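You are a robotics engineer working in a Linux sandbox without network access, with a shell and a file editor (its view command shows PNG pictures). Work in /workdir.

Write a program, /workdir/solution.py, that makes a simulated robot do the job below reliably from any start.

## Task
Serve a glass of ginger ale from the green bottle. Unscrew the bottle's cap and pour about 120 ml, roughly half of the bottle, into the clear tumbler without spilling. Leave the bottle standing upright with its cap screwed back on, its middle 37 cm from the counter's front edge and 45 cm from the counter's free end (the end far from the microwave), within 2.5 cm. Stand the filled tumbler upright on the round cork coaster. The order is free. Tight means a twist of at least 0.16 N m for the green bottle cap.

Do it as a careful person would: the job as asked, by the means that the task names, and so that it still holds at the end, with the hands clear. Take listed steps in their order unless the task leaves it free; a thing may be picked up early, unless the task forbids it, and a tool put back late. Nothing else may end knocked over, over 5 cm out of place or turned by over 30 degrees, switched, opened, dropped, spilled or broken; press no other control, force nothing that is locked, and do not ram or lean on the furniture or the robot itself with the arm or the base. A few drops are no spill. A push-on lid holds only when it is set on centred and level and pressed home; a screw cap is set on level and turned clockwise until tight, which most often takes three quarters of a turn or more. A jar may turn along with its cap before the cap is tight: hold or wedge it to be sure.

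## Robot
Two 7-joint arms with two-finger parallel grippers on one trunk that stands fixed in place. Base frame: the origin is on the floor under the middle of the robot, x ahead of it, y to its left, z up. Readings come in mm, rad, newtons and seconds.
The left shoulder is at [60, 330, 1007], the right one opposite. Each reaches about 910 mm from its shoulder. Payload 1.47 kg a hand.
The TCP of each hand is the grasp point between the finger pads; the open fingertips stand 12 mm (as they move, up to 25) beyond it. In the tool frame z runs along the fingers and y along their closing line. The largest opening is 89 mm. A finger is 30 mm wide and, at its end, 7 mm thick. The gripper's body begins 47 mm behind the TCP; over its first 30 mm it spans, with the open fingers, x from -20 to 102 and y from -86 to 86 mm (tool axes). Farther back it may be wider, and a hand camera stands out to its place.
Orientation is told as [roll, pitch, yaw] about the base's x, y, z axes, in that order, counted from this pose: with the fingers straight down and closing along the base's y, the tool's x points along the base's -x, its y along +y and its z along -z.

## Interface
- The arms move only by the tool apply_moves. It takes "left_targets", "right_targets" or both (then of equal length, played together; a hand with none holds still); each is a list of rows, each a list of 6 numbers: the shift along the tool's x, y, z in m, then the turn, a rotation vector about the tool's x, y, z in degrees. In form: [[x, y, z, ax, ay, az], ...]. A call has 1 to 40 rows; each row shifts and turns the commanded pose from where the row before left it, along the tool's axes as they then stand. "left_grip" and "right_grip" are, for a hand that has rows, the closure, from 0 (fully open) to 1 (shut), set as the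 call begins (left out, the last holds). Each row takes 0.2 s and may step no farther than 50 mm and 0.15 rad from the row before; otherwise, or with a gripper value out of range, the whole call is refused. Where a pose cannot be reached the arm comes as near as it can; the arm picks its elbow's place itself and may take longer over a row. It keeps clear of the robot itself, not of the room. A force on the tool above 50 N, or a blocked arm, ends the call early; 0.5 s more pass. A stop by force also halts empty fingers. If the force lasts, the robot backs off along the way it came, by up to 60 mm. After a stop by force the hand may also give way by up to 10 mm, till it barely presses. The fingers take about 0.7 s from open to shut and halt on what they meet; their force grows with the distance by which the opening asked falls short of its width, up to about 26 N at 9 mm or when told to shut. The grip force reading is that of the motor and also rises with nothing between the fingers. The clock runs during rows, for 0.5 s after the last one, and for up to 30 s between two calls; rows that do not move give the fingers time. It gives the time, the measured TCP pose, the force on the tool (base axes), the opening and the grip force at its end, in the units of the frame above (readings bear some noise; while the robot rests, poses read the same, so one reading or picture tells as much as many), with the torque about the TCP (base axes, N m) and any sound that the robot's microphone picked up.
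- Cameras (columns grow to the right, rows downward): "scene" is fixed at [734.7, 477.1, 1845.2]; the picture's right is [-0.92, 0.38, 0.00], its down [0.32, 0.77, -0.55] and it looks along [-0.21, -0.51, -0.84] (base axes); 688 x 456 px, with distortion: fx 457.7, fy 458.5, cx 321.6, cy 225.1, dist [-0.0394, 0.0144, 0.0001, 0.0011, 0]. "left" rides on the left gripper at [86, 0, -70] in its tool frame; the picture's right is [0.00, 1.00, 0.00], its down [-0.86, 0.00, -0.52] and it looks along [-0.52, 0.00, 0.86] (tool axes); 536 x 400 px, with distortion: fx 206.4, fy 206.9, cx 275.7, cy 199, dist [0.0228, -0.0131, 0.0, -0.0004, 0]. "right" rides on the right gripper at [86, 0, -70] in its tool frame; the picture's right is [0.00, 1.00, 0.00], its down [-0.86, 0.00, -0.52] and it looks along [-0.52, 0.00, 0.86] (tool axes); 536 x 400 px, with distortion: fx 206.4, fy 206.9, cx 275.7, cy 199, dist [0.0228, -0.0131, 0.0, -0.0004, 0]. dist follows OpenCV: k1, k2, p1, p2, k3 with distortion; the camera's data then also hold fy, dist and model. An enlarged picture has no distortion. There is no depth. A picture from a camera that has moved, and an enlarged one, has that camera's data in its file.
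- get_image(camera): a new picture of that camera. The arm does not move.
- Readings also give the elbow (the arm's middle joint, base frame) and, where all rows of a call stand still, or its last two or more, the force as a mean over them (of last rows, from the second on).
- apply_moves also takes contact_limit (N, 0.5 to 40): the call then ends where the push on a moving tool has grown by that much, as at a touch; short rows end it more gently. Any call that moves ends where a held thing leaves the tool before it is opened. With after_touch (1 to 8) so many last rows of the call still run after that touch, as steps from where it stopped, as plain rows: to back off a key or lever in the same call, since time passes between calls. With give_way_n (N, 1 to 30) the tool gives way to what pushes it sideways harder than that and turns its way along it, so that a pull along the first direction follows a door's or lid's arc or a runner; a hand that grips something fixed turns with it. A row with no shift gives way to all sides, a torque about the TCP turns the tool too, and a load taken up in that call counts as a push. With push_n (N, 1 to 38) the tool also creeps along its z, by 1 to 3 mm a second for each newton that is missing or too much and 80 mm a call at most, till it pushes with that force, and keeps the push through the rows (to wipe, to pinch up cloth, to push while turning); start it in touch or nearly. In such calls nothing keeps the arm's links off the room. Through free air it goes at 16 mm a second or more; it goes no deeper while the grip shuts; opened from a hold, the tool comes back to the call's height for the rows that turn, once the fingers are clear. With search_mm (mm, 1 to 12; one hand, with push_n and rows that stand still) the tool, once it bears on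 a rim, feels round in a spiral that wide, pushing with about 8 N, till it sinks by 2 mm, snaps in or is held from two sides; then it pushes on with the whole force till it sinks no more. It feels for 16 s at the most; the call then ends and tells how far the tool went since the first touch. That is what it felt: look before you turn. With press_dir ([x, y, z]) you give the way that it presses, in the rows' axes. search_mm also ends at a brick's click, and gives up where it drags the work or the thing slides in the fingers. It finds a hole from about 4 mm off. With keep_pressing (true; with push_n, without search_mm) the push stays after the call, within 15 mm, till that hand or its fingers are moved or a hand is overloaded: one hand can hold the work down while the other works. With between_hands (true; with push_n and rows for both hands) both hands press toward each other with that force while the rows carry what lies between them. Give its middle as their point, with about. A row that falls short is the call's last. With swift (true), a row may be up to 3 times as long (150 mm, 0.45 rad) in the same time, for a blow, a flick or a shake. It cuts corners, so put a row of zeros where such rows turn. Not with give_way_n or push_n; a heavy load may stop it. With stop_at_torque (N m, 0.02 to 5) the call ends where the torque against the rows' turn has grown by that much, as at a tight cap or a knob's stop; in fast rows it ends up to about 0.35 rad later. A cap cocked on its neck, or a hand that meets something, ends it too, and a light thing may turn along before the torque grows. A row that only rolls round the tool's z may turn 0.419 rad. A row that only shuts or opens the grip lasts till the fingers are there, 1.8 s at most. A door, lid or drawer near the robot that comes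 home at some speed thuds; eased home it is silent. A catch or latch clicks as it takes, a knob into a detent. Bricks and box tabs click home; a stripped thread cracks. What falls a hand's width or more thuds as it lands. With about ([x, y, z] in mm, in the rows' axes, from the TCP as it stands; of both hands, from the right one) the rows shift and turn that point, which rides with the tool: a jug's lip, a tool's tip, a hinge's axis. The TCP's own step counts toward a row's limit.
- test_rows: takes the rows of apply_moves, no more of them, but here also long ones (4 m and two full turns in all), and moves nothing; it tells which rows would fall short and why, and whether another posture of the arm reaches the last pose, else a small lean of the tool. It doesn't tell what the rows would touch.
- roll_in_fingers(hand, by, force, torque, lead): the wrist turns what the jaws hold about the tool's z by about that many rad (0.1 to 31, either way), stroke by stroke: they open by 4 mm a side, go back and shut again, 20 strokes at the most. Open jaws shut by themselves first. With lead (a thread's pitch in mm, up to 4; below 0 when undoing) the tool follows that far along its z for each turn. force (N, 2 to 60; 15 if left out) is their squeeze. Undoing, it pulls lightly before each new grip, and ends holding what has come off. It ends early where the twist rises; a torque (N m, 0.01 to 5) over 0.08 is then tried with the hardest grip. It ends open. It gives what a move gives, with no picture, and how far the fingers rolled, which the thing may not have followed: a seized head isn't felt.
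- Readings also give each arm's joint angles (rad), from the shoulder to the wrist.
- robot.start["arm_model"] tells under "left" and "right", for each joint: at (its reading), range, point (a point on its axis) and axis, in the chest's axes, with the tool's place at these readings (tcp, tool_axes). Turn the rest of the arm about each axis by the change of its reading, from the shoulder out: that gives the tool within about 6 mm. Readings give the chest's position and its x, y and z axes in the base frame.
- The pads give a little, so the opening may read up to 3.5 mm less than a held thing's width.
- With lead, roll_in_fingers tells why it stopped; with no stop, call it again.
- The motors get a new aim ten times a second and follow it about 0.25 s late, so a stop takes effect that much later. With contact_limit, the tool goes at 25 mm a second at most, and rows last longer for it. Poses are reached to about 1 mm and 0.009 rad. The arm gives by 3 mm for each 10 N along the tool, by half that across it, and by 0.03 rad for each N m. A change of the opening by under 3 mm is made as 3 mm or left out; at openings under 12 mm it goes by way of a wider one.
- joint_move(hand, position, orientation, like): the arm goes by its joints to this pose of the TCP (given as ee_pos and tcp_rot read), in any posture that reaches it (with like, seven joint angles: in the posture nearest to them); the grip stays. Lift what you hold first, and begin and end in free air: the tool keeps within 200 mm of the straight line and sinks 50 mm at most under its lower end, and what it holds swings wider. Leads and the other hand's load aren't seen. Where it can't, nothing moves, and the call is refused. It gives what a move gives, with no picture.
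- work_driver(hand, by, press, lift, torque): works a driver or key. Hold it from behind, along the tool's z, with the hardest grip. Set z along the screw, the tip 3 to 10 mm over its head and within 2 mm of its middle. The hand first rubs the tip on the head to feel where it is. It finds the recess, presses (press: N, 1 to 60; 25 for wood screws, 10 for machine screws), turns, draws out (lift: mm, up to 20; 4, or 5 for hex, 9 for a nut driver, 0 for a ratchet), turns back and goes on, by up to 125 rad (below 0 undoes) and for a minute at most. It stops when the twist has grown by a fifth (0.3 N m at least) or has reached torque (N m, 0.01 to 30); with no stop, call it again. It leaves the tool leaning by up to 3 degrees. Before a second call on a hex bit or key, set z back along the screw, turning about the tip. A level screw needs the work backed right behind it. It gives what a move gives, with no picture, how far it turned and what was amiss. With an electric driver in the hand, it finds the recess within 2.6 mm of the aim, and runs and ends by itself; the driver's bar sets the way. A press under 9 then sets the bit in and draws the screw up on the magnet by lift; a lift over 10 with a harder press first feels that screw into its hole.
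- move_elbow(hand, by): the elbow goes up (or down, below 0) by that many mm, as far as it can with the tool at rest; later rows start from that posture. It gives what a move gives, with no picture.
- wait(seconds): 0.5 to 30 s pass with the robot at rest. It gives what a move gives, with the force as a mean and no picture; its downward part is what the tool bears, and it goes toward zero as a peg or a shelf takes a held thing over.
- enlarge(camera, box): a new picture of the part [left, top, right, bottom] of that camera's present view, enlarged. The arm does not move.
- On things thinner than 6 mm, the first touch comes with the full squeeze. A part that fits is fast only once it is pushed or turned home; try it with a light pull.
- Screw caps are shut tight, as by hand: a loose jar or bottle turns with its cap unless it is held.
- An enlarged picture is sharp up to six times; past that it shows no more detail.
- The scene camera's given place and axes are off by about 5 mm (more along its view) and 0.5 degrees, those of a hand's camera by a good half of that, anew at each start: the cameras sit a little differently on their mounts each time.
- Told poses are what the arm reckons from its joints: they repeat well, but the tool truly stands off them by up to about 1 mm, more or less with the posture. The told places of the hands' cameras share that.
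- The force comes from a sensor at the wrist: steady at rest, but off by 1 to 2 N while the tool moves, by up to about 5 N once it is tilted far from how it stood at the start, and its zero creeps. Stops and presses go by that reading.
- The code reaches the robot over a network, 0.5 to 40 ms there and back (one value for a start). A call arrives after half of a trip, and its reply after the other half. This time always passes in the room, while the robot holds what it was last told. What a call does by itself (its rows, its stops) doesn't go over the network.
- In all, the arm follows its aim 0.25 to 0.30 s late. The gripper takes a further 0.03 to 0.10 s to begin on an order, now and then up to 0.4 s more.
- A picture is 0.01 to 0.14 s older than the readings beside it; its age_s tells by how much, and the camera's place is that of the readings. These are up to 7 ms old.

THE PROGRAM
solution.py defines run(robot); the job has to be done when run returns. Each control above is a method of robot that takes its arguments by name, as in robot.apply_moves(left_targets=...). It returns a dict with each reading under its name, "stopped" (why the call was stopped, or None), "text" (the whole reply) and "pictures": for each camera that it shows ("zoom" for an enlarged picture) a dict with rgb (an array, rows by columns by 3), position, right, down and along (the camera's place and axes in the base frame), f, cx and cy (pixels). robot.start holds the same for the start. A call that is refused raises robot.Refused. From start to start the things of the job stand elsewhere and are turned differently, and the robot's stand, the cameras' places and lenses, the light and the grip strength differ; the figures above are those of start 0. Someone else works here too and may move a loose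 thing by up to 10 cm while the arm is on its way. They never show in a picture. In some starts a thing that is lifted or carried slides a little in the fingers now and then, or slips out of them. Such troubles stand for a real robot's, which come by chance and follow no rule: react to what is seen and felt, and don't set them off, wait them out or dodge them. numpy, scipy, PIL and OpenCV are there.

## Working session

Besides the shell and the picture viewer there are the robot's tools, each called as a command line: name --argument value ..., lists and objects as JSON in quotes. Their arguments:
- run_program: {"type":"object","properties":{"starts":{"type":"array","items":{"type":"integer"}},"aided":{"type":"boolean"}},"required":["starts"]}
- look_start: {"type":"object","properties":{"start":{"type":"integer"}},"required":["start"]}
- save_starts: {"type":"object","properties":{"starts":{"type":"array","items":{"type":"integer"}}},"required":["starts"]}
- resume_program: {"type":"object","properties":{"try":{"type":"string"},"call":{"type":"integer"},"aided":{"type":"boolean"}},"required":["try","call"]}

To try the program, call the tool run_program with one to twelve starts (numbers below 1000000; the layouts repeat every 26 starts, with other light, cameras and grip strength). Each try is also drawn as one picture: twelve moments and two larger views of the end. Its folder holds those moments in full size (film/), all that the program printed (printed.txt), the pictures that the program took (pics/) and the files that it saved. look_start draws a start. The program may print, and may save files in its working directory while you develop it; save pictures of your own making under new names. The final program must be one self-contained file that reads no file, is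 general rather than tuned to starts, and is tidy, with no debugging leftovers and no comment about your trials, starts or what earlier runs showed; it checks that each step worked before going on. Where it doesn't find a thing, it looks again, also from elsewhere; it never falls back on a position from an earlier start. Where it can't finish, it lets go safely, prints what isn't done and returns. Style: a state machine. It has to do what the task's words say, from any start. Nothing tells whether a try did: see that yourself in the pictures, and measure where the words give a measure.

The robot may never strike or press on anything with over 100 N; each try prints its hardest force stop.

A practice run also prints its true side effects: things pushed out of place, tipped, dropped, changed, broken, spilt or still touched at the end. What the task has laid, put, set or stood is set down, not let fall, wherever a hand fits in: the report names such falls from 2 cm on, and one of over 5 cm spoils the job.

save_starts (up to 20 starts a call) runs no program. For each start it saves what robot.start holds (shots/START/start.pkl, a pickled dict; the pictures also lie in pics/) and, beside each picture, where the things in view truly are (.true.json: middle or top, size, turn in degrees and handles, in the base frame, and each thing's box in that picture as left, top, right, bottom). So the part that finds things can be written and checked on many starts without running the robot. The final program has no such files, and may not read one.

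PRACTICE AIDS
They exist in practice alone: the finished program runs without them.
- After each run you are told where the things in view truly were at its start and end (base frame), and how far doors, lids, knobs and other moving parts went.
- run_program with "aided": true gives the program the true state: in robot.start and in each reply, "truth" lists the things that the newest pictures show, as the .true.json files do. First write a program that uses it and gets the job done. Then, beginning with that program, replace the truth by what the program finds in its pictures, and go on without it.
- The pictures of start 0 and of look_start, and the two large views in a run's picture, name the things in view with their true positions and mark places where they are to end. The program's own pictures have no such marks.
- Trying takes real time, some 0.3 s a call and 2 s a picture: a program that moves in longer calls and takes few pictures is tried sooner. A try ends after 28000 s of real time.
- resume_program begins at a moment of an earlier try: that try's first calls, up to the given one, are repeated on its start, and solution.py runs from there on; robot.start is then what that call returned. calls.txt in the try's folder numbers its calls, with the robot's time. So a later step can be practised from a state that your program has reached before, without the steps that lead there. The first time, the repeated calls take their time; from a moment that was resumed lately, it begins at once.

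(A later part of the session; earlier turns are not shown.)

```bash
cd /workdir/dev; cat src/d_gauge.py; sed -n 1,330p src/e_job.py
```

```text
# ---------------------------------------------------------------------------- the drink

# What the bottle holds (ml): standing, up to a level (mm); and at rest at a tilt (degrees).
FILLED = np.array([(91, 195), (105, 225), (110, 233), (120, 245), (130, 252), (149, 259)], float)
HOLDS = np.array([(45, 260), (56, 250), (64, 239), (68, 230), (72, 215), (76, 192), (80, 158),
                  (84, 120), (88, 82), (92, 47), (96, 19), (100, 5)], float)
DRAIN_S, ML_PER_N = 2.7, 100.0
EMPTY_N = {"bottle": 0.15, "tumbler": 2.6}

# How much may stand over the lip: no more for a calm stream, no less for one that won't dribble.
MOST_HEAD_ML, LEAST_HEAD_ML = 55.0, 18.0


class Gauge:
    """Reckons how much has left the bottle, for each amount that it may have held at first.

    What stands over the lip drains off at a rate in step with it.  The level that was seen, and
    the weight lost while the bottle rests at a tilt, tell which amount to believe in.
    """

    def __init__(self):
        self.first = np.arange(130.0, 260.0)
        self.left = self.first.copy()
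        self.prior = np.ones(len(self.first))
        self.level = None
        self.rests = []
        self.clock, self.tilt = 0.0, 0.0

    def see(self, level):
        self.level = level
        if level is not None:
            self.prior = 1 + 100 * np.exp(-((self.first - np.interp(level, *FILLED.T)) / 6) ** 2)

    def run(self, clock, tilt):
        """Lets the drink run till this time, while the bottle turns evenly to this tilt."""
        count = 20
        share = 1 - np.exp(-max(clock - self.clock, 0) / count / DRAIN_S)
        for angle in np.linspace(self.tilt, tilt, count):
            self.left -= share * np.maximum(self.left - np.interp(angle, *HOLDS.T), 0)
        self.clock, self.tilt = max(clock, self.clock), tilt

    def turn(self, start, end, tilt):
        """Notes a move of the wrist; it changes the zero of the weighing."""
        self.run(start, self.tilt)
        self.run(end, tilt)
        self.rests.append([])

    def weigh(self, clock, newtons):
        self.run(clock, self.tilt)
        self.rests[-1].append(newtons * ML_PER_N - self.left)

    def mean(self, amounts):
        misfit = sum(len(rest) * np.var(rest, 0) for rest in self.rests if rest) / 3.0 ** 2
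        return np.average(amounts, weights=self.prior * np.exp((np.min(misfit) - misfit) / 2))

    @property
    def poured(self):
        return self.mean(self.first - self.left)

    def weight(self, name):
        drink = self.poured if name == "tumbler" else self.mean(self.left)
        return EMPTY_N[name] + drink / ML_PER_N

    def next_tilt(self):
        left = self.mean(self.left)
        doubt = np.sqrt(self.mean((self.left - left) ** 2))
        head = min(MOST_HEAD_ML - doubt, PORTION_ML - self.poured + LEAST_HEAD_ML)
        return np.interp(head - left, -HOLDS[:, 1], HOLDS[:, 0])

    def full_at(self):
        """The time at which the portion is out, if the tilt stays."""
        head = self.mean(np.maximum(self.left - np.interp(self.tilt, *HOLDS.T), 0))
        owed = max(PORTION_ML - self.poured, 0)
        return self.clock - DRAIN_S * np.log(1 - owed / head) if owed < head else np.inf


# ---------------------------------------------------------------------------- the job

THINGS = ("bottle", "coaster", "tumbler")
EXTENTS = {**SIZES, "coaster": (COASTER_R, COASTER_H)}
Hold = collections.namedtuple("Hold", "name grip tare")

# Where the left hand looks at the counter from (place, yaw, pitch); the right one mirrors it.
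LOOKOUTS = [((400, 260, 1220), -90, 90), ((480, 220, 1190), 0, 90), ((600, 240, 1180), 0, 48)]

MOVED_MM, PLACED_MM = 15.0, 13.0
ROW_S, LAG_S = 0.2, 0.25
MOST_SETBACKS, MOST_STEPS = 14, 120


def hull(name, foot, reach):
    """Points round the space that a thing takes up within reach of this foot."""
    radius, height = EXTENTS[name]
    ring = foot + circle(radius + reach, 16)
    return np.vstack([ring, ring + height * UP])


def worth(view, name, foot):
    """How good a view is for looking at a thing."""
    return view.shows(hull(name, foot, 0)) - norm(view.place - foot) / 3000


def sleeve(foot, radius, *heights):
    return foot + np.vstack([circle(radius, 8) + h * UP for h in heights])


class Job:
    """The state machine.  Each state is a method that returns the next state, or None at the end.

    survey -> decide -> transfer -> decide
                     -> hold -> uncap -> pour -> put_back -> recap -> decide
                     -> inspect -> the end
    A step that fails raises Trouble, which leads to recover and from there to decide.
    """

    def __init__(self, robot):
        self.body = Body(robot)
        self.planner = Planner(self.body.arms)
        self.gauge = Gauge()
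        self.world = None
        self.lookout = 0            # at which of the lookouts the hands are, during a search
        self.held = {}              # the Hold of each hand that has the bottle or the tumbler
        self.cap_off = False        # the cap is in the capper's fingers
        self.cap_tight = True
        self.served = False
        self.slid = np.zeros(2)     # how far the bottle's mouth lies off its place in the holder
        self.site = None            # where the tumbler is to be filled
        self.errand = None          # name, target and way of the next thing to carry
        self.serving = None         # where the bottle is opened, and how it is poured
        self.setbacks = 0

    def run(self):
        state, steps = self.survey, 0
        while state:
            steps += 1
            try:
                state = state()
            except Trouble as trouble:
                print(f"{state.__name__}: {trouble}")
                self.setbacks += 1
                if state == self.give_up:
                    break
                state = self.put_back if state == self.pour else self.recover
            if state and (self.setbacks > MOST_SETBACKS or steps > MOST_STEPS):
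                state = self.give_up
        for line in self.left_undone():
            print("Not done:", line)

    def left_undone(self):
        if not self.served:
            yield f"the pour ({self.gauge.poured:.0f} ml are in the tumbler)"
        if not self.cap_tight:
            yield "the cap is not tight on the bottle"
        if not self.world or not self.in_place("bottle"):
            yield "the bottle is not at its place"
        if not self.world or not self.in_place("tumbler"):
            yield "the tumbler is not on the coaster"

    def home(self, name):
        """Where a thing is to end."""
        return self.world.goal if name == "bottle" else self.world.feet["coaster"] + COASTER_H * UP

    def in_place(self, name):
        return norm(self.world.feet[name] - self.home(name)) < PLACED_MM

    # ------------------------------------------------------------------------ looking

    def sight(self, name, camera, near, reach):
        """Where a thing stands, if an enlarged picture shows it within reach of near."""
        view = self.body.zoom(camera, hull(name, near, reach))
        low, high = near[:2] - reach, near[:2] + reach + 1
        foot, score = find_thing(name, [view], low, high, near[2], not self.cap_off)[0]
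        if score >= 1 and name == "tumbler" and self.world:
            z = self.world.top + COASTER_H * (norm((foot - self.world.feet["coaster"])[:2]) < 45)
            if abs(z - foot[2]) > 1:
                foot, score = find_thing(name, [view], foot[:2] - 20, foot[:2] + 20, z)[0]
        return foot if score >= 1 else None

    def cameras_on(self, name, near):
        """The cameras that have a thing's place in view, the best first."""
        rated = [(worth(self.body.outlook(camera), name, near), camera) for camera in self.body.mounts]
        return [camera for rating, camera in sorted(rated, reverse=True) if rating > 0.2]

    def glance(self, name, camera):
        """Where a thing shows, or None.  It must not show far from where it was."""
        was = self.world.feet[name]
        for reach in (25, 120):
            foot = self.sight(name, camera, was, reach)
            if foot is not None and norm(foot - was) > MOVED_MM:
                self.world.feet[name] = foot
                raise Trouble(f"the {name} has moved by {norm(foot - was):.0f} mm")
            if foot is not None:
                return foot
        return None

    def confirm(self, name, camera):
        """Finds a thing where it was, and notes its place anew."""
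        foot = self.glance(name, camera)
        if foot is None:
            raise Trouble(f"the {name} does not show where it stood")
        self.world.feet[name] = foot
        return foot

    def look_round(self, name):
        """Makes sure, before a thing is carried, that the others have not been moved."""
        for other in THINGS:
            if other != name:
                for camera in self.cameras_on(other, self.world.feet[other])[:1]:
                    self.glance(other, camera)

    def find_again(self, name):
        """Looks for a thing near its last place, and then all over the counter."""
        for reach in (25, 120):
            for camera in self.cameras_on(name, self.world.feet[name])[:2]:
                foot = self.sight(name, camera, self.world.feet[name], reach)
                if foot is not None:
                    return foot
        return self.search(name, self.tour(), self.world.corner)

    def go_to_lookout(self, number):
        """Takes both hands from one lookout to another, by way of those between."""
        while self.lookout != number:
            self.lookout += 1 if number > self.lookout else -1
            place, yaw, pitch = LOOKOUTS[self.lookout]
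            self.body.move_both({hand: Leg(np.multiply(place, (1, SIDE[hand], 1)),
                                           aim(SIDE[hand] * yaw, pitch)) for hand in HANDS})

    def tour(self):
        """Pictures of the counter from each lookout with each hand, in that order."""
        views, self.lookout = [], 0
        for hand in HANDS:
            self.rise(hand)
            self.body.go(hand, self.planner.posture(hand, *LOOKOUTS[0]))
        for number in range(len(LOOKOUTS)):
            self.go_to_lookout(number)
            views += [self.body.look(hand) for hand in HANDS]
        return views

    def search(self, name, views, corner):
        """Finds a thing anywhere on the counter, in views that begin with those of a tour.

        What does not show plainly in them is sought in enlarged pictures, from the best lookouts.
        """
        low, high = corner[:2] + 15, np.array([corner[0] + COUNTER_DEPTH - 20, 620.0])
        found = find_thing(name, views, low, high, corner[2], not self.cap_off)
        if name != "tumbler" and found[0][1] >= 1:
            return found[0][0]
        patches = plan_grid(np.maximum(low, (0, -600)) + 100, high - (150, 0), 200, corner[2])
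        guesses = [(foot, 25) for foot, _ in found]
        guesses += [(spot, 110) for spot in patches.reshape(-1, 3).astype(float)]
        for near, reach in guesses:
            ratings = [worth(view, name, near) for view in views[:2 * len(LOOKOUTS)]]
            for k in np.argsort(ratings)[:-3:-1]:
                self.go_to_lookout(k // 2)
                foot = self.sight(name, views[k].camera, near, reach)
                if foot is not None:
                    return foot
        raise Trouble(f"the {name} is not to be found")

    def look_at_mouth(self):
        """Sees how the open bottle lies in the holder."""
        body = self.body
        view, (place, axes) = body.look(HOLDER), body.pose(HOLDER)
        upright = aim(0.0, BODY_GRIP.pitch) @ axes.T
        view.told_place = upright @ (view.told_place - place)
        view.told_axes = upright @ view.told_axes
        shift, score = neck_shift(view, -BODY_GRIP.height * UP)
        if score < 0.3 or abs(shift[0]) > 18 or abs(shift[2]) > 28:
            raise Trouble("the bottle has shifted in the fingers")
        self.slid = shift[::2]

    # ------------------------------------------------------------------------ handling

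    def rise(self, hand):
        """Takes a hand up into free air."""
        top = self.world.top if self.world else COUNTER_HEIGHT
        short = top + FREE_H - self.body.pose(hand)[0][2]
        if short > 10:
            self.body.move(hand, [self.body.shifted(hand, short * UP)])

    def park(self, hand):
        self.rise(hand)
        self.body.go(hand, self.planner.parked[hand])

    def swing_in(self, hand, posture):
        """Takes the working arm to a posture, with the other one out of its way."""
        self.park(OTHER[hand])
        if not self.planner.swing_cost(self.world, hand, self.body.posture(hand), posture) < 5:
            self.park(hand)
        self.body.go(hand, posture)

    def take(self, name, way):
        """Reaches for a thing, looking at it on the way, and grips it."""
        body, hand = self.body, way.hand
        self.swing_in(hand, way.posture)
        foot = self.confirm(name, hand)
        body.move(hand, reach_legs(self.world, name, foot, way.grip, way.first)[1:2])
        foot = self.confirm(name, hand)
        if way.grip == BODY_GRIP and self.gauge.level is None and not self.gauge.poured:
            self.gauge.see(liquid_level(body.zoom(hand, sleeve(foot, 32, 80, 140)), foot))
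        self.held[hand] = Hold(name, way.grip, 0.0)
        body.move(hand, reach_legs(self.world, name, foot, way.grip, way.first)[2:], 10.0,
                  contact_limit=4.0)
        self.glance(name, hand)
        self.close(hand)

    def close(self, hand):
        self.held[hand] = self.held[hand]._replace(tare=self.body.bears(hand))
        self.body.grip(hand, 0.0)
        self.check_hold(hand)

    def holds(self, hand):
        return abs(self.body.width(hand) - self.held[hand].grip.width) < 4

    def check_hold(self, hand):
        if not self.holds(hand):
            raise Trouble(f"the {self.held[hand].name} is not in the {hand} hand as it should be")

    def hangs(self, hand):
        """Whether the hand, and not the counter, bears the thing's weight."""
        name, _, tare = self.held[hand]
        return self.body.bears(hand) - tare > self.gauge.weight(name) / 2

    def guard(self, hand):
        """The change of force that tells that a carried thing has sunk or met something."""
        return float(np.clip(0.8 * self.gauge.weight(self.held[hand].name), 1.0, 1.8))

    def carry(self, hand, legs):
        """Carries a thing along the legs.  Where it has slipped down, it is gripped anew."""
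        body, legs, halts, aloft = self.body, list(legs), 0, self.hangs(hand)
        while legs:
            start = body.pose(hand)[0]
            stopped = body.play(hand, body.rows(hand, legs[:1], 10.0, 0.1),
                                contact_limit=self.guard(hand) if aloft else 9.0)
            self.check_hold(hand)
            if not stopped:
                body.check_arrival(hand, legs[0])
            aloft = self.hangs(hand)
            if not aloft:
                halts += 2
                self.regrip(hand)
                place, axes = body.pose(hand)
                legs.insert(0, Leg(at(place, legs[0].place[2]), axes))
            elif stopped:
                halts += norm(body.pose(hand)[0] - start) < 8
            else:
                del legs[0]
            if halts > 6:
                raise Trouble(f"the {self.held[hand].name} keeps slipping or meets something")

    def set_down(self, hand, foot):
        """Lowers what a hand holds till it stands at the foot."""
        body, (name, grip, _) = self.body, self.held[hand]
        leg = Leg(foot + (grip.height - 8) * UP, body.pose(hand)[1])
        for _ in range(2):
            stopped = body.play(hand, body.rows(hand, [leg], 3.5, 0.1), contact_limit=3.5)
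            self.world.feet[name] = at(body.pose(hand)[0], foot[2])
            if not self.hangs(hand):
                return
        if not stopped:
            raise Trouble(f"the {name} has not touched down")

    def stand(self, hand):
        """Sets a thing down close by where it stands flat: not on the coaster's edge."""
        body, name = self.body, self.held[hand].name
        (place, axes), coaster = body.pose(hand), self.world.feet["coaster"]
        away, clear = (place - coaster) * (1, 1, 0), COASTER_R + SIZES[name][0]
        if name == "tumbler" and norm(away) < 45:
            foot = self.home(name)
        else:
            foot = coaster + unit(away) * max(norm(away), clear)
        if norm((foot - place)[:2]) > 5:
            body.move(hand, [Leg(at(spot, place[2] + 12), axes) for spot in (place, foot)], 8.0)
        self.set_down(hand, foot)

    def regrip(self, hand):
        """Stands the held thing down, lets it settle, and grips it at the right height again."""
        body, (name, grip, _) = self.body, self.held[hand]
        self.stand(hand)
        if body.grip(hand, min(grip.width + 20, OPENING)) < grip.width + 6:
            raise Trouble(f"the {hand} hand has not opened")
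        foot = self.confirm(name, hand)
        body.move(hand, [Leg(foot + grip.height * UP, body.pose(hand)[1])], 5.0, contact_limit=4.0)
        self.close(hand)

    def let_go(self, hand):
        """Opens a hand and draws it back from the thing."""
        body = self.body
        body.grip(hand, OPENING)
        del self.held[hand]
        body.move(hand, [body.shifted(hand, -STANDOFF * body.pose(hand)[1][:, 2])], 30.0)

    def tip(self, tilts, pause=0.0, raised=0.0, **options):
        """After a pause, tilts the bottle past these angles with its lip over the tumbler."""
        body, tumbler = self.body, self.world.feet["tumbler"] + raised * UP
        legs = [pour_leg(tumbler, self.serving.yaw, tilt, self.slid) for tilt in tilts]
        rows = body.rows(HOLDER, legs, 28.0, 0.145)
        stopped = body.play(HOLDER, [STILL] * max(round(pause / ROW_S), 0) + rows, **options)
        axis = body.pose(HOLDER)[1] @ aim(0.0, BODY_GRIP.pitch).T @ UP
        end = body.now["clock"] - LAG_S
        self.gauge.turn(end - ROW_S * len(rows), end, np.degrees(np.arccos(min(axis[2], 1.0))))
        self.check_hold(HOLDER)
        if stopped:
            raise Trouble("the bottle has sunk or met something while it was tilted")
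```

```bash
cd /workdir/dev; sed -n 330,600p src/e_job.py; cat devlog.py; cat mkres.py lg.sh vs.py load.py
```

```text
            raise Trouble("the bottle has sunk or met something while it was tilted")
        body.check_arrival(HOLDER, legs[-1])

    def right_bottle(self):
        """Turns a tilted bottle upright, high enough to clear the counter even if it has slid."""
        if HOLDER in self.held and self.holds(HOLDER) and self.gauge.tilt > 3:
            self.tip([tilt for tilt in (60, 45, 22, 0) if tilt < self.gauge.tilt], raised=35.0)

    def over_neck(self, outline, side):
        """Brings the capper over the bottle's neck, and finds the neck's middle.

        Two pictures, half a turn apart, cancel what is amiss with the camera's mount.
        """
        body, foot, found = self.body, self.world.feet["bottle"], []
        yaw = bearing(foot - body.arms[CAPPER].shoulder) + 90 * side
        body.move(CAPPER, [cap_leg(foot, h, yaw) for h in (FREE_H + 10, CAP_LOOK_H)],
                  **({} if self.cap_off else {CAPPER + "_grip": 1 - CAP_OPENING / OPENING}))
        for k in range(2):
            if k:
                body.roll(CAPPER, side * np.pi)
            view = body.zoom(CAPPER, sleeve(foot, 28, 125, 200))
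            shift, score = best_offset(edge_score([view], "glow", outline, foot), 10, 0.1)
            print("neck", shift, score)
            if score < 0.1:
                raise Trouble("the bottle's neck does not show")
            found.append(foot + shift)
        return np.mean(found, 0), yaw - 180 * side

    def check_cap(self):
        if abs(self.body.width(CAPPER) - 2 * CAP_R) > 3:
            raise Trouble("the cap is not between the fingers")

    def cap_gap(self):
        """How much higher the capper stands than where it grips a tight cap."""
        return self.body.pose(CAPPER)[0][2] - self.world.top - CAP_GRIP_H

    def make_safe(self):
        """Stands down what the hands hold, and takes them into free air."""
        body = self.body
        if not self.cap_off and CAPPER not in self.held and body.width(CAPPER) < OPENING - 5:
            body.grip(CAPPER, CAP_OPENING)
            self.rise(CAPPER)
            body.grip(CAPPER, OPENING)
        elif self.cap_off:
            self.rise(CAPPER)
        self.right_bottle()
        for hand in list(self.held):
            if self.holds(hand):
                self.stand(hand)
            self.let_go(hand)
        for hand in HANDS:
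            self.rise(hand)

    # ------------------------------------------------------------------------ states

    def survey(self):
        """Finds the counter's corner, the clutter and the things."""
        views = self.tour() + list(self.body.first_views.values())
        if self.setbacks:
            views.append(self.body.look("scene"))
        top = calibrate(views, self.body.mounts)
        grid, agreement = bare_top(views, top)
        corner = find_corner(views, grid, agreement)
        feet = {name: self.search(name, views, corner) for name in THINGS}
        self.world = World(corner, find_clutter(views, grid, agreement, corner), feet)
        return self.decide

    def send(self, name, target):
        """Plans to carry a thing to the target, if need be by way of another spot."""
        limits = ((HOLDER,), [BODY_GRIP] if name == "bottle" else None) if self.cap_off else ()
        way = self.planner.transfer(self.world, name, target, *limits)
        if way:
            self.errand = (name, target, way)
            return True
        spots = self.world.free_spots(name, (480, -200), (720, 300), 80)
        foot = self.world.feet[name]
        spots = spots[(norm(spots - foot) > 90) & (norm(spots - target) > 90)]
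        for spot in spots[np.argsort(norm(spots - foot) + norm(spots - target))[:6]]:
            if self.planner.transfer(self.world.supposing(**{name: spot}), name, target, *limits):
                way = self.planner.transfer(self.world, name, spot, *limits)
                if way:
                    self.errand = (name, spot, way)
                    return True
        return False

    def decide(self):
        """Chooses the next step from how things stand."""
        world = self.world
        if self.served and self.cap_tight:
            astray = [name for name in ("tumbler", "bottle") if not self.in_place(name)]
            if not astray:
                return self.inspect
            if any(self.send(name, self.home(name)) for name in astray):
                return self.transfer
            raise Trouble(f"there is no way to move the {astray[0]}")
        if not self.served and (self.site is None
                                or norm(self.site - world.feet["tumbler"]) > MOVED_MM):
            self.site = next((site for site in self.planner.sites(world)
                              if norm(site - world.feet["tumbler"]) <= MOVED_MM
                              or self.send("tumbler", site)), None)
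            if self.site is None:
                raise Trouble("there is no place to fill the tumbler at")
            if norm(self.site - world.feet["tumbler"]) > MOVED_MM:
                return self.transfer
        self.serving = self.planner.serving(world)
        if not self.serving:
            self.site = None
            raise Trouble("there is no way to open the bottle and pour")
        if norm(self.serving.station - world.feet["bottle"]) < 1:
            return self.hold
        if not self.send("bottle", self.serving.station):
            raise Trouble("there is no way to fetch the bottle")
        return self.transfer

    def transfer(self):
        """Carries a thing low over the counter and stands it at its target."""
        name, target, way = self.errand
        hand = way.hand
        self.take(name, way)
        self.look_round(name)
        stops = [(self.world.feet[name], way.first), (way.via, (way.first + way.last) / 2),
                 (target, way.last)]
        self.carry(hand, carry_legs(name, way.grip, stops)[:-1])
        if target[2] > self.world.top + 1:
            self.confirm("coaster", hand)
            target = self.home(name)
            self.carry(hand, carry_legs(name, way.grip, [(target, way.last)])[:1])
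        self.set_down(hand, target)
        self.let_go(hand)
        self.confirm(name, hand)
        self.rise(hand)
        return self.decide

    def hold(self):
        """The holder grips the bottle where it is to be opened."""
        self.take("bottle", self.serving)
        self.serving.station = at(self.body.pose(HOLDER)[0], self.world.top)
        return self.uncap if not self.cap_off else self.recap if self.served else self.pour

    def uncap(self):
        """The capper unscrews the cap and keeps it."""
        body = self.body
        foot, yaw = self.over_neck(disc_outline(CAP_R - 0.3, CAP_TOP), 1)
        body.move(CAPPER, [cap_leg(foot, CAP_LOOK_H - 10, yaw)])
        body.move(CAPPER, [cap_leg(foot, CAP_GRIP_H, yaw)], 5.0, contact_limit=5.0)
        body.grip(CAPPER, 0.0)
        self.check_cap()
        self.cap_tight = False
        body.call("roll_in_fingers", hand=CAPPER, by=-24.0, force=40.0, lead=-THREAD_PITCH)
        if "come off" not in (body.now["stopped"] or ""):
            raise Trouble("the cap has not come off")
        body.move(CAPPER, [body.shifted(CAPPER, 15 * UP)], 5.0, contact_limit=5.0)
        self.cap_off = True
        self.park(CAPPER)
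        self.check_cap()
        return self.recap if self.served else self.pour

    def pour(self):
        """Takes the open bottle to the tumbler and pours, tilting it by steps."""
        body, plan, gauge = self.body, self.serving, self.gauge
        self.look_round("bottle")
        self.carry(HOLDER, carry_legs("bottle", BODY_GRIP, [(plan.station, plan.first)])[:1]
                   + [pour_leg(self.world.feet["tumbler"], plan.yaw, 0)])
        self.confirm("tumbler", HOLDER)
        self.look_at_mouth()
        self.tip([22, 45], contact_limit=self.guard(HOLDER))
        self.glance("tumbler", HOLDER)
        self.look_at_mouth()
        self.tip([55])
        while not self.served:
            if gauge.tilt > HOLDS[-1, 0] - 2:
                raise Trouble("the bottle has run dry")
            self.tip([max(gauge.next_tilt(), gauge.tilt + 1)])
            for _ in range(3):
                if gauge.full_at() < body.now["clock"] + 1.3:
                    break
                weight = body.bears(HOLDER)
                gauge.weigh(body.now["clock"] - 0.5, weight)
            self.served = gauge.full_at() < body.now["clock"] + 1.3
        self.tip([60, 45], pause=gauge.full_at() - body.now["clock"] - LAG_S)
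        self.tip([22, 0], contact_limit=self.guard(HOLDER))
        return self.put_back

    def put_back(self):
        """Stands the open bottle where it was opened."""
        plan = self.serving
        self.check_hold(HOLDER)
        self.right_bottle()
        if norm(self.body.pose(HOLDER)[0] - plan.station - BODY_GRIP.height * UP) > 5:
            self.carry(HOLDER, carry_legs("bottle", BODY_GRIP, [(plan.station, plan.first)])[:1])
            self.regrip(HOLDER)
        return self.recap if self.served else self.recover

    def recap(self):
        """The capper feels the cap onto the neck and screws it tight; the holder lets go."""
        body = self.body
        self.check_cap()
        foot, yaw = self.over_neck(disc_outline(RING_R, RING_TOP - 1), -1)
        body.move(CAPPER, [cap_leg(foot, CAP_LOOK_H - 10, yaw)])
        body.move(CAPPER, [cap_leg(foot, CAP_GRIP_H + 17, yaw)], 5.0, contact_limit=5.0)
        body.play(CAPPER, [STILL] * 2, push_n=8.0, search_mm=4.0)
        self.check_cap()
        if self.cap_gap() > 9:
            raise Trouble("the cap has not gone over the neck")
        self.cap_off = False
        body.play(CAPPER, [[0.0] * 5 + [15.0]] * 10, push_n=5.0)
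        body.call("roll_in_fingers", hand=CAPPER, by=20.0, force=40.0, lead=THREAD_PITCH,
                  torque=2 * TIGHT_NM)
        if "torque asked" not in (body.now["stopped"] or "") or self.cap_gap() > 3:
            raise Trouble("the cap has not screwed home")
        self.cap_tight = True
        body.grip(CAPPER, CAP_OPENING)
        self.rise(CAPPER)
        body.grip(CAPPER, OPENING)
        self.park(CAPPER)
        self.let_go(HOLDER)
        self.confirm("bottle", HOLDER)
        self.rise(HOLDER)
        return self.decide

    def inspect(self):
        """With the hands clear, looks at everything once more."""
        for hand in HANDS:
            self.park(hand)
        for name in THINGS:
            self.world.feet[name] = self.find_again(name)
        return None if self.in_place("bottle") and self.in_place("tumbler") else self.decide

    def recover(self):
        """After a setback: lets go safely and looks where everything is."""
        if not self.world:
            return self.survey
        self.make_safe()
        for name in THINGS:
            self.world.feet[name] = self.find_again(name)
        return self.decide

    def give_up(self):
        """Lets go of everything; a cap that is still in hand is laid on the counter."""
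        body = self.body
        self.make_safe()
        if self.cap_off:
            self.park(HOLDER)
            self.park(CAPPER)
            *legs, last = self.planner.cap_rest(self.world)
            body.move(CAPPER, legs)
            body.play(CAPPER, body.rows(CAPPER, [last], 3.5, 0.1), contact_limit=3.0)
            body.grip(CAPPER, CAP_OPENING)
            self.rise(CAPPER)


def run(robot):
    Job(robot).run()


# ---- dev logging
import pickle as _pk, traceback as _tb
np.set_printoptions(precision=2, suppress=True, linewidth=200)
_L = open('log.txt', 'w'); _N = [0]; _TR = {}; _T0 = time.time(); _pr = print
def print(*a):
    _pr(*a, file=_L); _L.flush()
def say(*a):
    print(*a); _pr(*a)
_call = Body.call
def _c(self, control, **kw):
    t = time.time(); _N[0] += 1
    self.now = {k: v for k, v in self.now.items() if 'mean force' not in k and k != 'truth'}
    brief = {k: (len(v) if k.endswith('targets') else (np.round(v, 2).tolist() if isinstance(v, (list, float)) else v)) for k, v in kw.items() if k not in ('position', 'orientation')}
    try: r = _call(self, control, **kw)
    except Trouble as e:
        print('#%d' % _N[0], control, brief, 'REFUSED', e); raise
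    hs = [h for h in HANDS if h+'_targets' in kw or kw.get('hand') == h] or (list(HANDS) if control == 'wait' else [])
    extra = [l for l in r['text'].split('\n') if not l.startswith(('left_', 'right_', 'chest', 'clock', 'truth')) and l.strip() and 'picture' not in l[:40]]
    print('#%d t=%.1f (%.0fs)' % (_N[0], r['clock'], time.time()-t), control, brief, *['| %s p%s w%.1f F%s T%s q%s' % (h[0], r[h+'_ee_pos'], r[h+'_width'], r.get(h+'_mean force', r[h+'_ft_force']), r[h+'_ft_torque'], np.round(r[h+'_joint angles'], 2).tolist()) for h in hs], 'STOP %s' % r['stopped'] if r['stopped'] else '', [e[:260] for e in extra] if extra and control not in ('enlarge', 'get_image') else '')
    for th in r.get('truth') or []:
        if any(w in th['name'] for w in ('green', 'tumbler', 'coaster')) and 'centre' in th:
            c = np.array(th['centre'])
            if th['name'] not in _TR or norm(c-_TR[th['name']]) > 1.2: print('      truth', th['name'], c, {k: v for k, v in th.items() if k not in ('name', 'centre', 'box', 'size', 'turn')} or '')
            _TR[th['name']] = c
    return r
Body.call = _c
_view = Body.view
def _v(self, camera, picture):
    v = _view(self, camera, picture)
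    d = {k: x for k, x in picture.items() if k != 'rgb'}
    _pk.dump(dict(camera=camera, picture=d, png=cv2.imencode('.jpg', v.rgb[:, :, ::-1], [1, 97])[1], mount=v.mount.copy(), clear=cv2.imencode('.png', np.clip(v.free/8, 0, 255).astype(np.uint8))[1], truth=dict(_TR), state={k: x for k, x in self.now.items() if k not in ('pictures', 'text')}), open('v%03d_%s.pkl' % (_N[0], camera), 'wb'))
    return v
Body.view = _v
_ft = find_thing
def find_thing(name, views, *a):
    r = _ft(name, views, *a); print('      find', name, len(views), [(f.round(1).tolist(), round(float(s), 2)) for f, s in r]); return r
_ns = neck_shift
def neck_shift(*a):
    r = _ns(*a); print('      neck_shift', r); return r
_ll = liquid_level
def liquid_level(*a):
    r = _ll(*a); print('      level', r); return r
_gw = Gauge.weigh
def _w(self, c, n):
    _gw(self, c, n); print('      weigh tilt %.1f N %.2f poured %.1f V0 %.1f full_at %.1f' % (self.tilt, n, self.poured, self.mean(self.first), self.full_at()))
Gauge.weigh = _w
_rg = Job.regrip
def _r(self, hand):
    print('  -- regrip'); _rg(self, hand)
Job.regrip = _r
def _wrap(n):
    f = getattr(Job, n)
    def g(self):
        print('=====', n)
        def plain(v):
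            if isinstance(v, World): return ('W', {k: x for k, x in vars(v).items()})
            if isinstance(v, Gauge): return ('U', dict(vars(v)))
            if isinstance(v, Hold): return ('H', [plain(x) for x in v])
            if isinstance(v, Grip): return ('G', tuple(v))
            if isinstance(v, types.SimpleNamespace): return ('S', {k: plain(x) for k, x in vars(v).items()})
            if isinstance(v, dict): return ('D', {k: plain(x) for k, x in v.items()})
            if isinstance(v, tuple): return ('T', [plain(x) for x in v])
            return ('V', v)
        if n in ('hold', 'uncap', 'pour', 'put_back', 'recap', 'transfer'):
            _pk.dump((n, {k: plain(v) for k, v in vars(self).items() if k not in ('body', 'planner')}, self.body.mounts, {c: (v.rgb.shape, v.focal, v.middle, v.dist, v.told_place, v.told_axes) for c, v in self.body.first_views.items()}, self.body.first_poses), open('job%03d.pkl' % _N[0], 'wb'))
        try: r = f(self)
        except Trouble as e:
            print('  !! #%d' % _N[0], n, 'TROUBLE', e); raise
        if n == 'decide': print('   errand', self.errand, '\n   serving', self.serving)
        if n == 'survey': print('   corner', self.world.corner, self.body.mounts)
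        if n == 'pour': say('poured %.1f level %s V0 %.1f' % (self.gauge.poured, self.gauge.level, self.gauge.mean(self.gauge.first)))
        if n in STOP_AFTER: return None
        return r
    g.__name__ = n; setattr(Job, n, g)
STOP_AFTER = ()
for _n in ('survey', 'decide', 'transfer', 'hold', 'uncap', 'pour', 'put_back', 'recap', 'inspect', 'recover', 'give_up'): _wrap(_n)
RESUME = None
def restore(robot):
    import base64, zlib
    snap, st, call = _pk.loads(zlib.decompress(base64.b85decode(RESUME))); _N[0] = call
    n, state, mounts = _pk.loads(snap)[:3]
    st['pictures'] = {c: {**p, 'rgb': np.zeros(p['rgb'], np.uint8)} for c, p in st['pictures'].items()}
    j = Job(types.SimpleNamespace(start=st)); j.body.robot = robot
    j.body.now = {**st, **robot.start}
    for c in mounts: j.body.mounts[c][:] = mounts[c]
    def back(p):
        k, v = p
        if k == 'W':
            w = World.__new__(World); vars(w).update(v); return w
        if k == 'U':
            w = Gauge(); vars(w).update(v); return w
        if k == 'H': return Hold(*[back(x) for x in v])
        if k == 'G': return Grip(*v)
        if k == 'S': return types.SimpleNamespace(**{a: back(x) for a, x in v.items()})
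        if k == 'D': return {a: back(x) for a, x in v.items()}
        if k == 'T': return tuple(back(x) for x in v)
        return v
    vars(j).update({k: back(v) for k, v in state.items()})
    j.body.call('wait', seconds=0.5)
    return j, n
def experiment(j, n):
    j.survey = getattr(j, n); j.run()
def run(robot):
    if RESUME: j, n = restore(robot)
    else:
        j = Job(robot)
        _pk.dump({**robot.start, 'pictures': {c: {**p, 'rgb': p['rgb'].shape} for c, p in robot.start['pictures'].items()}}, open('start.pkl', 'wb'))
    try: experiment(j, n) if RESUME else j.run()
    except Exception: say(_tb.format_exc()[-900:])
    _pr('end t=%.0f real=%.0f calls=%d setbacks=%d' % (j.body.now['clock'], time.time()-_T0, _N[0], j.setbacks), list(j.left_undone()))
#!/usr/bin/env python3
# mkres.py run call [extra.py ...]: dev build that resumes from a job snapshot
import sys,pickle,base64,zlib,glob,re,subprocess,numpy as np,os
run,call=sys.argv[1],int(sys.argv[2])
d='/workdir/runs/'+run
snap=open(d+'/job%03d.pkl'%call,'rb').read()
s=int(re.search(r'start(\d+)',run)[1])
if os.path.exists(d+'/start.pkl'): st=pickle.load(open(d+'/start.pkl','rb'))
else:
    st=pickle.load(open('/workdir/shots/%d/start.pkl'%s,'rb'))
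    st['pictures']={c:{**p,'rgb':p['rgb'].shape} for c,p in st['pictures'].items()}
blob=base64.b85encode(zlib.compress(pickle.dumps((snap,st,call)))).decode()
open('/tmp/res.py','w').write('\nRESUME = %r\n'%blob)
subprocess.run(['./mk.sh']+sorted(glob.glob('src/*.py'))+['devlog.py','/tmp/res.py']+sys.argv[3:])
#!/bin/bash
# compact log: lg.sh run from to
python3 - "$@" <<'P'
import sys,re
a=int(sys.argv[2]) if len(sys.argv)>2 else 0; b=int(sys.argv[3]) if len(sys.argv)>3 else 9999; n=0
for l in open('/workdir/runs/'+sys.argv[1]+'/log.txt'):
    m=re.match(r'#(\d+)',l)
    if m: n=int(m[1])
    if not a<=n<=b: continue
    l=re.sub(r"\"(left|right) joints allow[^\"]*(\"|$),? ?","",l); l=re.sub(r"; the commanded pose now[^[]*","",l); l=l.replace(" []","")
    l=re.sub(r"'(left|right)_targets'",'n',l); l=re.sub(r", 'like': \[[^]]*\]","",l); l=re.sub(r" q\[[^]]*\]","",l); l=l.replace('apply_moves ','').replace("'","").replace(', ',',')
    l=re.sub(r"\{yaw: ([-\d.]+),tilt: ([\d.]+),foot_top_z: (\[.*\])\}",r"yaw \1 tilt \2 \3",l); l=re.sub(r",box: \[.*\]","",l); l=re.sub(r' +',' ',l)
    if l.startswith((' errand',' serving',' 2.',' -')) : continue
    print(l.rstrip()[:330])
P
#!/usr/bin/env python3
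# vs.py cols run:num ...  -> contact sheet of logged views
import sys,glob,pickle,cv2,numpy as np
cols=int(sys.argv[1]); ims=[]; run=None
for a in sys.argv[2:]:
    if ':' in a: run,a=a.split(':')
    for f in sorted(glob.glob('/workdir/runs/%s/v%03d*.pkl'%(run,int(a)))):
        d=pickle.load(open(f,'rb')); im=cv2.imdecode(d['png'],1)
        W=1600//cols if cols>2 else 800
        im=cv2.resize(im,(W,W*3//4),interpolation=cv2.INTER_AREA)
        cv2.putText(im,run+' '+f.split('/')[-1][:-4],(5,18),0,0.55,(0,0,255),2); ims.append(im)
while len(ims)%cols: ims.append(np.zeros_like(ims[0]))
cv2.imwrite('/workdir/my/a.png',np.vstack([np.hstack(ims[i:i+cols]) for i in range(0,len(ims),cols)]))
import glob,pickle,json,os,sys,numpy as np
def build(parts):
    src=''.join(open(f).read() for f in sorted(glob.glob('/workdir/dev/src/*.py')) if os.path.basename(f)[0] in parts)
    open('/tmp/built.py','w').write(src); g={'__name__':'built'}; exec(compile(src,'/tmp/built.py','exec'),g); return {k:v for k,v in g.items() if not k.startswith('__')}
np.set_printoptions(precision=2,suppress=True,linewidth=170)
def truth(s):
    T={}
    for c in ['scene','left','right']:
        for t in json.load(open(f'/workdir/shots/{s%26}/pics/000_{c}.true.json'))['things']: T.setdefault(t['name'],t)
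    c=T['counter top']['top']
    return dict(bottle=np.array(T['green bottle']['centre'][:2]),tumbler=np.array(T['tumbler']['centre'][:2]),coaster=np.array(T['coaster']['centre'][:2]),corner=np.array([c[0]-355,c[1]-670]))
import cv2
def logged(G,run,n):
    f=glob.glob('/workdir/runs/%s/v%03d*.pkl'%(run,n))[0]; d=pickle.load(open(f,'rb'))
    v=G['View'](d['camera'],{**d['picture'],'rgb':cv2.imdecode(d['png'],1)[:,:,::-1]},d['mount'])
    v.old_clear=cv2.imdecode(d['clear'],0); v.truth=d['truth']; v.state=d['state']; return v
import types
_B={}
def masked(G,run,n):
    v=logged(G,run,n); s=v.state
    if 'arm_model' not in s: s={**pickle.load(open('/workdir/shots/0/start.pkl','rb')),**s}
    b=G['Body'].__new__(G['Body']); b.now=s
    b.arms={h:G['Arm'](s['arm_model'][h],s['chest position'],s['chest axes']) for h in G['HANDS']}
    v.mask(b.solids(v.camera)); v.body=b; return v
def finds(name,pat='0*'):
    import re
    for f in sorted(glob.glob('/workdir/runs/%s/log.txt'%pat)):
        n=0; run=f.split('/')[-2]
        for l in open(f):
            m=re.match(r'#(\d+)',l)
            if m: n=int(m[1])
            if l.strip().startswith('find %s 1 '%name): yield run,n,eval(l.strip().split(' ',3)[3])
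```

```bash
cd /workdir/dev; ./vs.py 2 013_start10:97 013_start6:222 223 ; cat t_close.py; cat t_tum.py; ./lg.sh 013_start6 215 226
```

```text
from load import *
import time
G=build('abcd'); globals().update(G)
for run in ('009_start5','009_start0','009_start2','009_start13','008_start0','008_start2','008_start5','008_start13','012_start0'):
    for f in sorted(glob.glob('/workdir/runs/%s/v*.pkl'%run)):
        n=int(os.path.basename(f)[1:4]); cam=f[:-4].split('_')[-1]
        if cam=='scene' or n<12: continue
        try: v=masked(G,run,n)
        except Exception as e: continue
        b=v.body; p,a=b.pose(cam)
        if v.focal[0]>260: continue
        for name,tn,h,ws in (('bottle','green bottle',74.5,(52,30)),('tumbler','tumbler',46,(79,))):
            if tn not in v.truth: continue
            foot=v.truth[tn]-(h+1)*UP
            if norm((foot-p)[:2])>15 or min(abs(b.width(cam)-w) for w in ws)>4 or abs(a[2,1])>0.1: continue
            capped='green bottle cap' not in v.truth or norm(v.truth['green bottle cap']-v.truth['green bottle'])<76
            t=time.time(); r=find_thing(name,[v],foot[:2]-25+(6,-5),foot[:2]+26+(6,-5),foot[2],capped)
            print(run,n,name,capped,'pitch %.0f'%np.degrees(np.arcsin(-a[2,2])),[((f-foot)[:2].round(1).tolist(),round(float(s),2)) for f,s in r[:2]],'%.2f'%(time.time()-t))
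from load import *
G=build('abcd'); globals().update(G)
import random; random.seed(1)
rows=[]
for pat in ('009*','013_start[14]','013_start9','013_start10','013_start6'):
    L=list(finds('tumbler',pat))
    if len(L)>30: L=[l for l in L if l[2][0][1]<1][:8]+random.sample(L,22)
    for run,n,old in L:
        v=masked(G,run,n); f=np.array(old[0][0])
        r=find_thing('tumbler',[v],f[:2]-25,f[:2]+26,f[2])[0]
        tr=v.truth.get('tumbler'); e=norm((r[0]-tr)[:2]) if tr is not None else -1
        rows.append((run[:3]+run[9:],n,v.camera[0],old[0][1],round(float(r[1]),2),round(float(e),1)))
print('true',[r for r in rows if 0<=r[5]<8 and r[4]<1.5])
print('true n',len([r for r in rows if 0<=r[5]<8]),'max err',max(r[5] for r in rows if r[5]<8))
print('false',[r for r in rows if not 0<=r[5]<8 and max(r[3],r[4])>0.7])
#215 t=247.8 (2s) enlarge {camera: scene}
 find bottle 1 [([682.6,-413.7,926.2],1.77)]
#216 t=247.8 (2s) enlarge {camera: scene}
 find coaster 1 [([440.0,-29.6,926.2],2.7)]
#217 t=249.2 (2s) {n: 3,contact_limit: 1.8} | r p[578.9,-211.1,1000.5] w79.2 F[0.6,0.6,-0.2] T[-0.04,-0.06,-0.05] STOP stopped in row 1 (right hand): the force on the tool changed by as much as was asked["stopped in row 1 (right hand): the force on the tool changed by as much as was asked
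#218 t=250.2 (3s) wait {seconds: 0.5} | l p[350.1,520.1,1215.0] w88.7 F[0.15,-0.27,-0.24] T[0.09,0.0,-0.02] | r p[578.9,-211.1,1000.5] w79.2 F[0.6,0.31,-0.29] T[0.0,-0.04,0.01]
#219 t=251.2 (3s) {n: 3,contact_limit: 3.5} | r p[578.9,-211.1,1000.5] w79.2 F[0.3,0.2,-0.2] T[0.02,-0.06,-0.03] STOP stopped in row 2 (right hand): the force on the tool changed by as much as was asked["stopped in row 2 (right hand): the force on the tool changed by as much as was asked
#220 t=252.2 (2s) wait {seconds: 0.5} | l p[350.0,520.1,1215.0] w88.7 F[0.27,-0.33,-0.3] T[0.04,0.03,-0.02] | r p[578.9,-211.1,1000.5] w79.2 F[0.15,0.17,-0.21] T[-0.01,-0.02,-0.01]
#221 t=253.1 (3s) {n: 1,right_grip: 0.0} | r p[578.9,-211.1,1000.5] w88.7 F[0.16,0.14,-0.29] T[-0.05,-0.04,-0.06]
#222 t=253.1 (2s) enlarge {camera: right}
 find tumbler 1 [([601.9,-208.8,926.2],0.41),([559.1,-186.3,926.2],0.34),([587.4,-189.3,926.2],0.31)]
#223 t=253.1 (1s) enlarge {camera: right}
 find tumbler 1 [([674.1,-212.6,926.2],0.6),([598.2,-107.6,926.2],0.41),([608.1,-130.3,926.2],0.37)]
transfer: the tumbler does not show where it stood
===== recover
#224 t=254.2 (2s) {n: 1,right_grip: 0.0} | r p[578.9,-211.1,1000.5] w88.7 F[0.18,0.18,-0.34] T[-0.02,-0.03,0.0]
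#225 t=255.4 (3s) {n: 3} | r p[527.4,-258.0,1040.7] w88.7 F[0.6,-0.1,-0.7] T[0.03,-0.04,0.04]
#226 t=256.5 (3s) {n: 3} | r p[527.4,-258.6,1151.0] w88.7 F[0.1,-0.1,-0.6] T[0.02,-0.08,-0.01]
```

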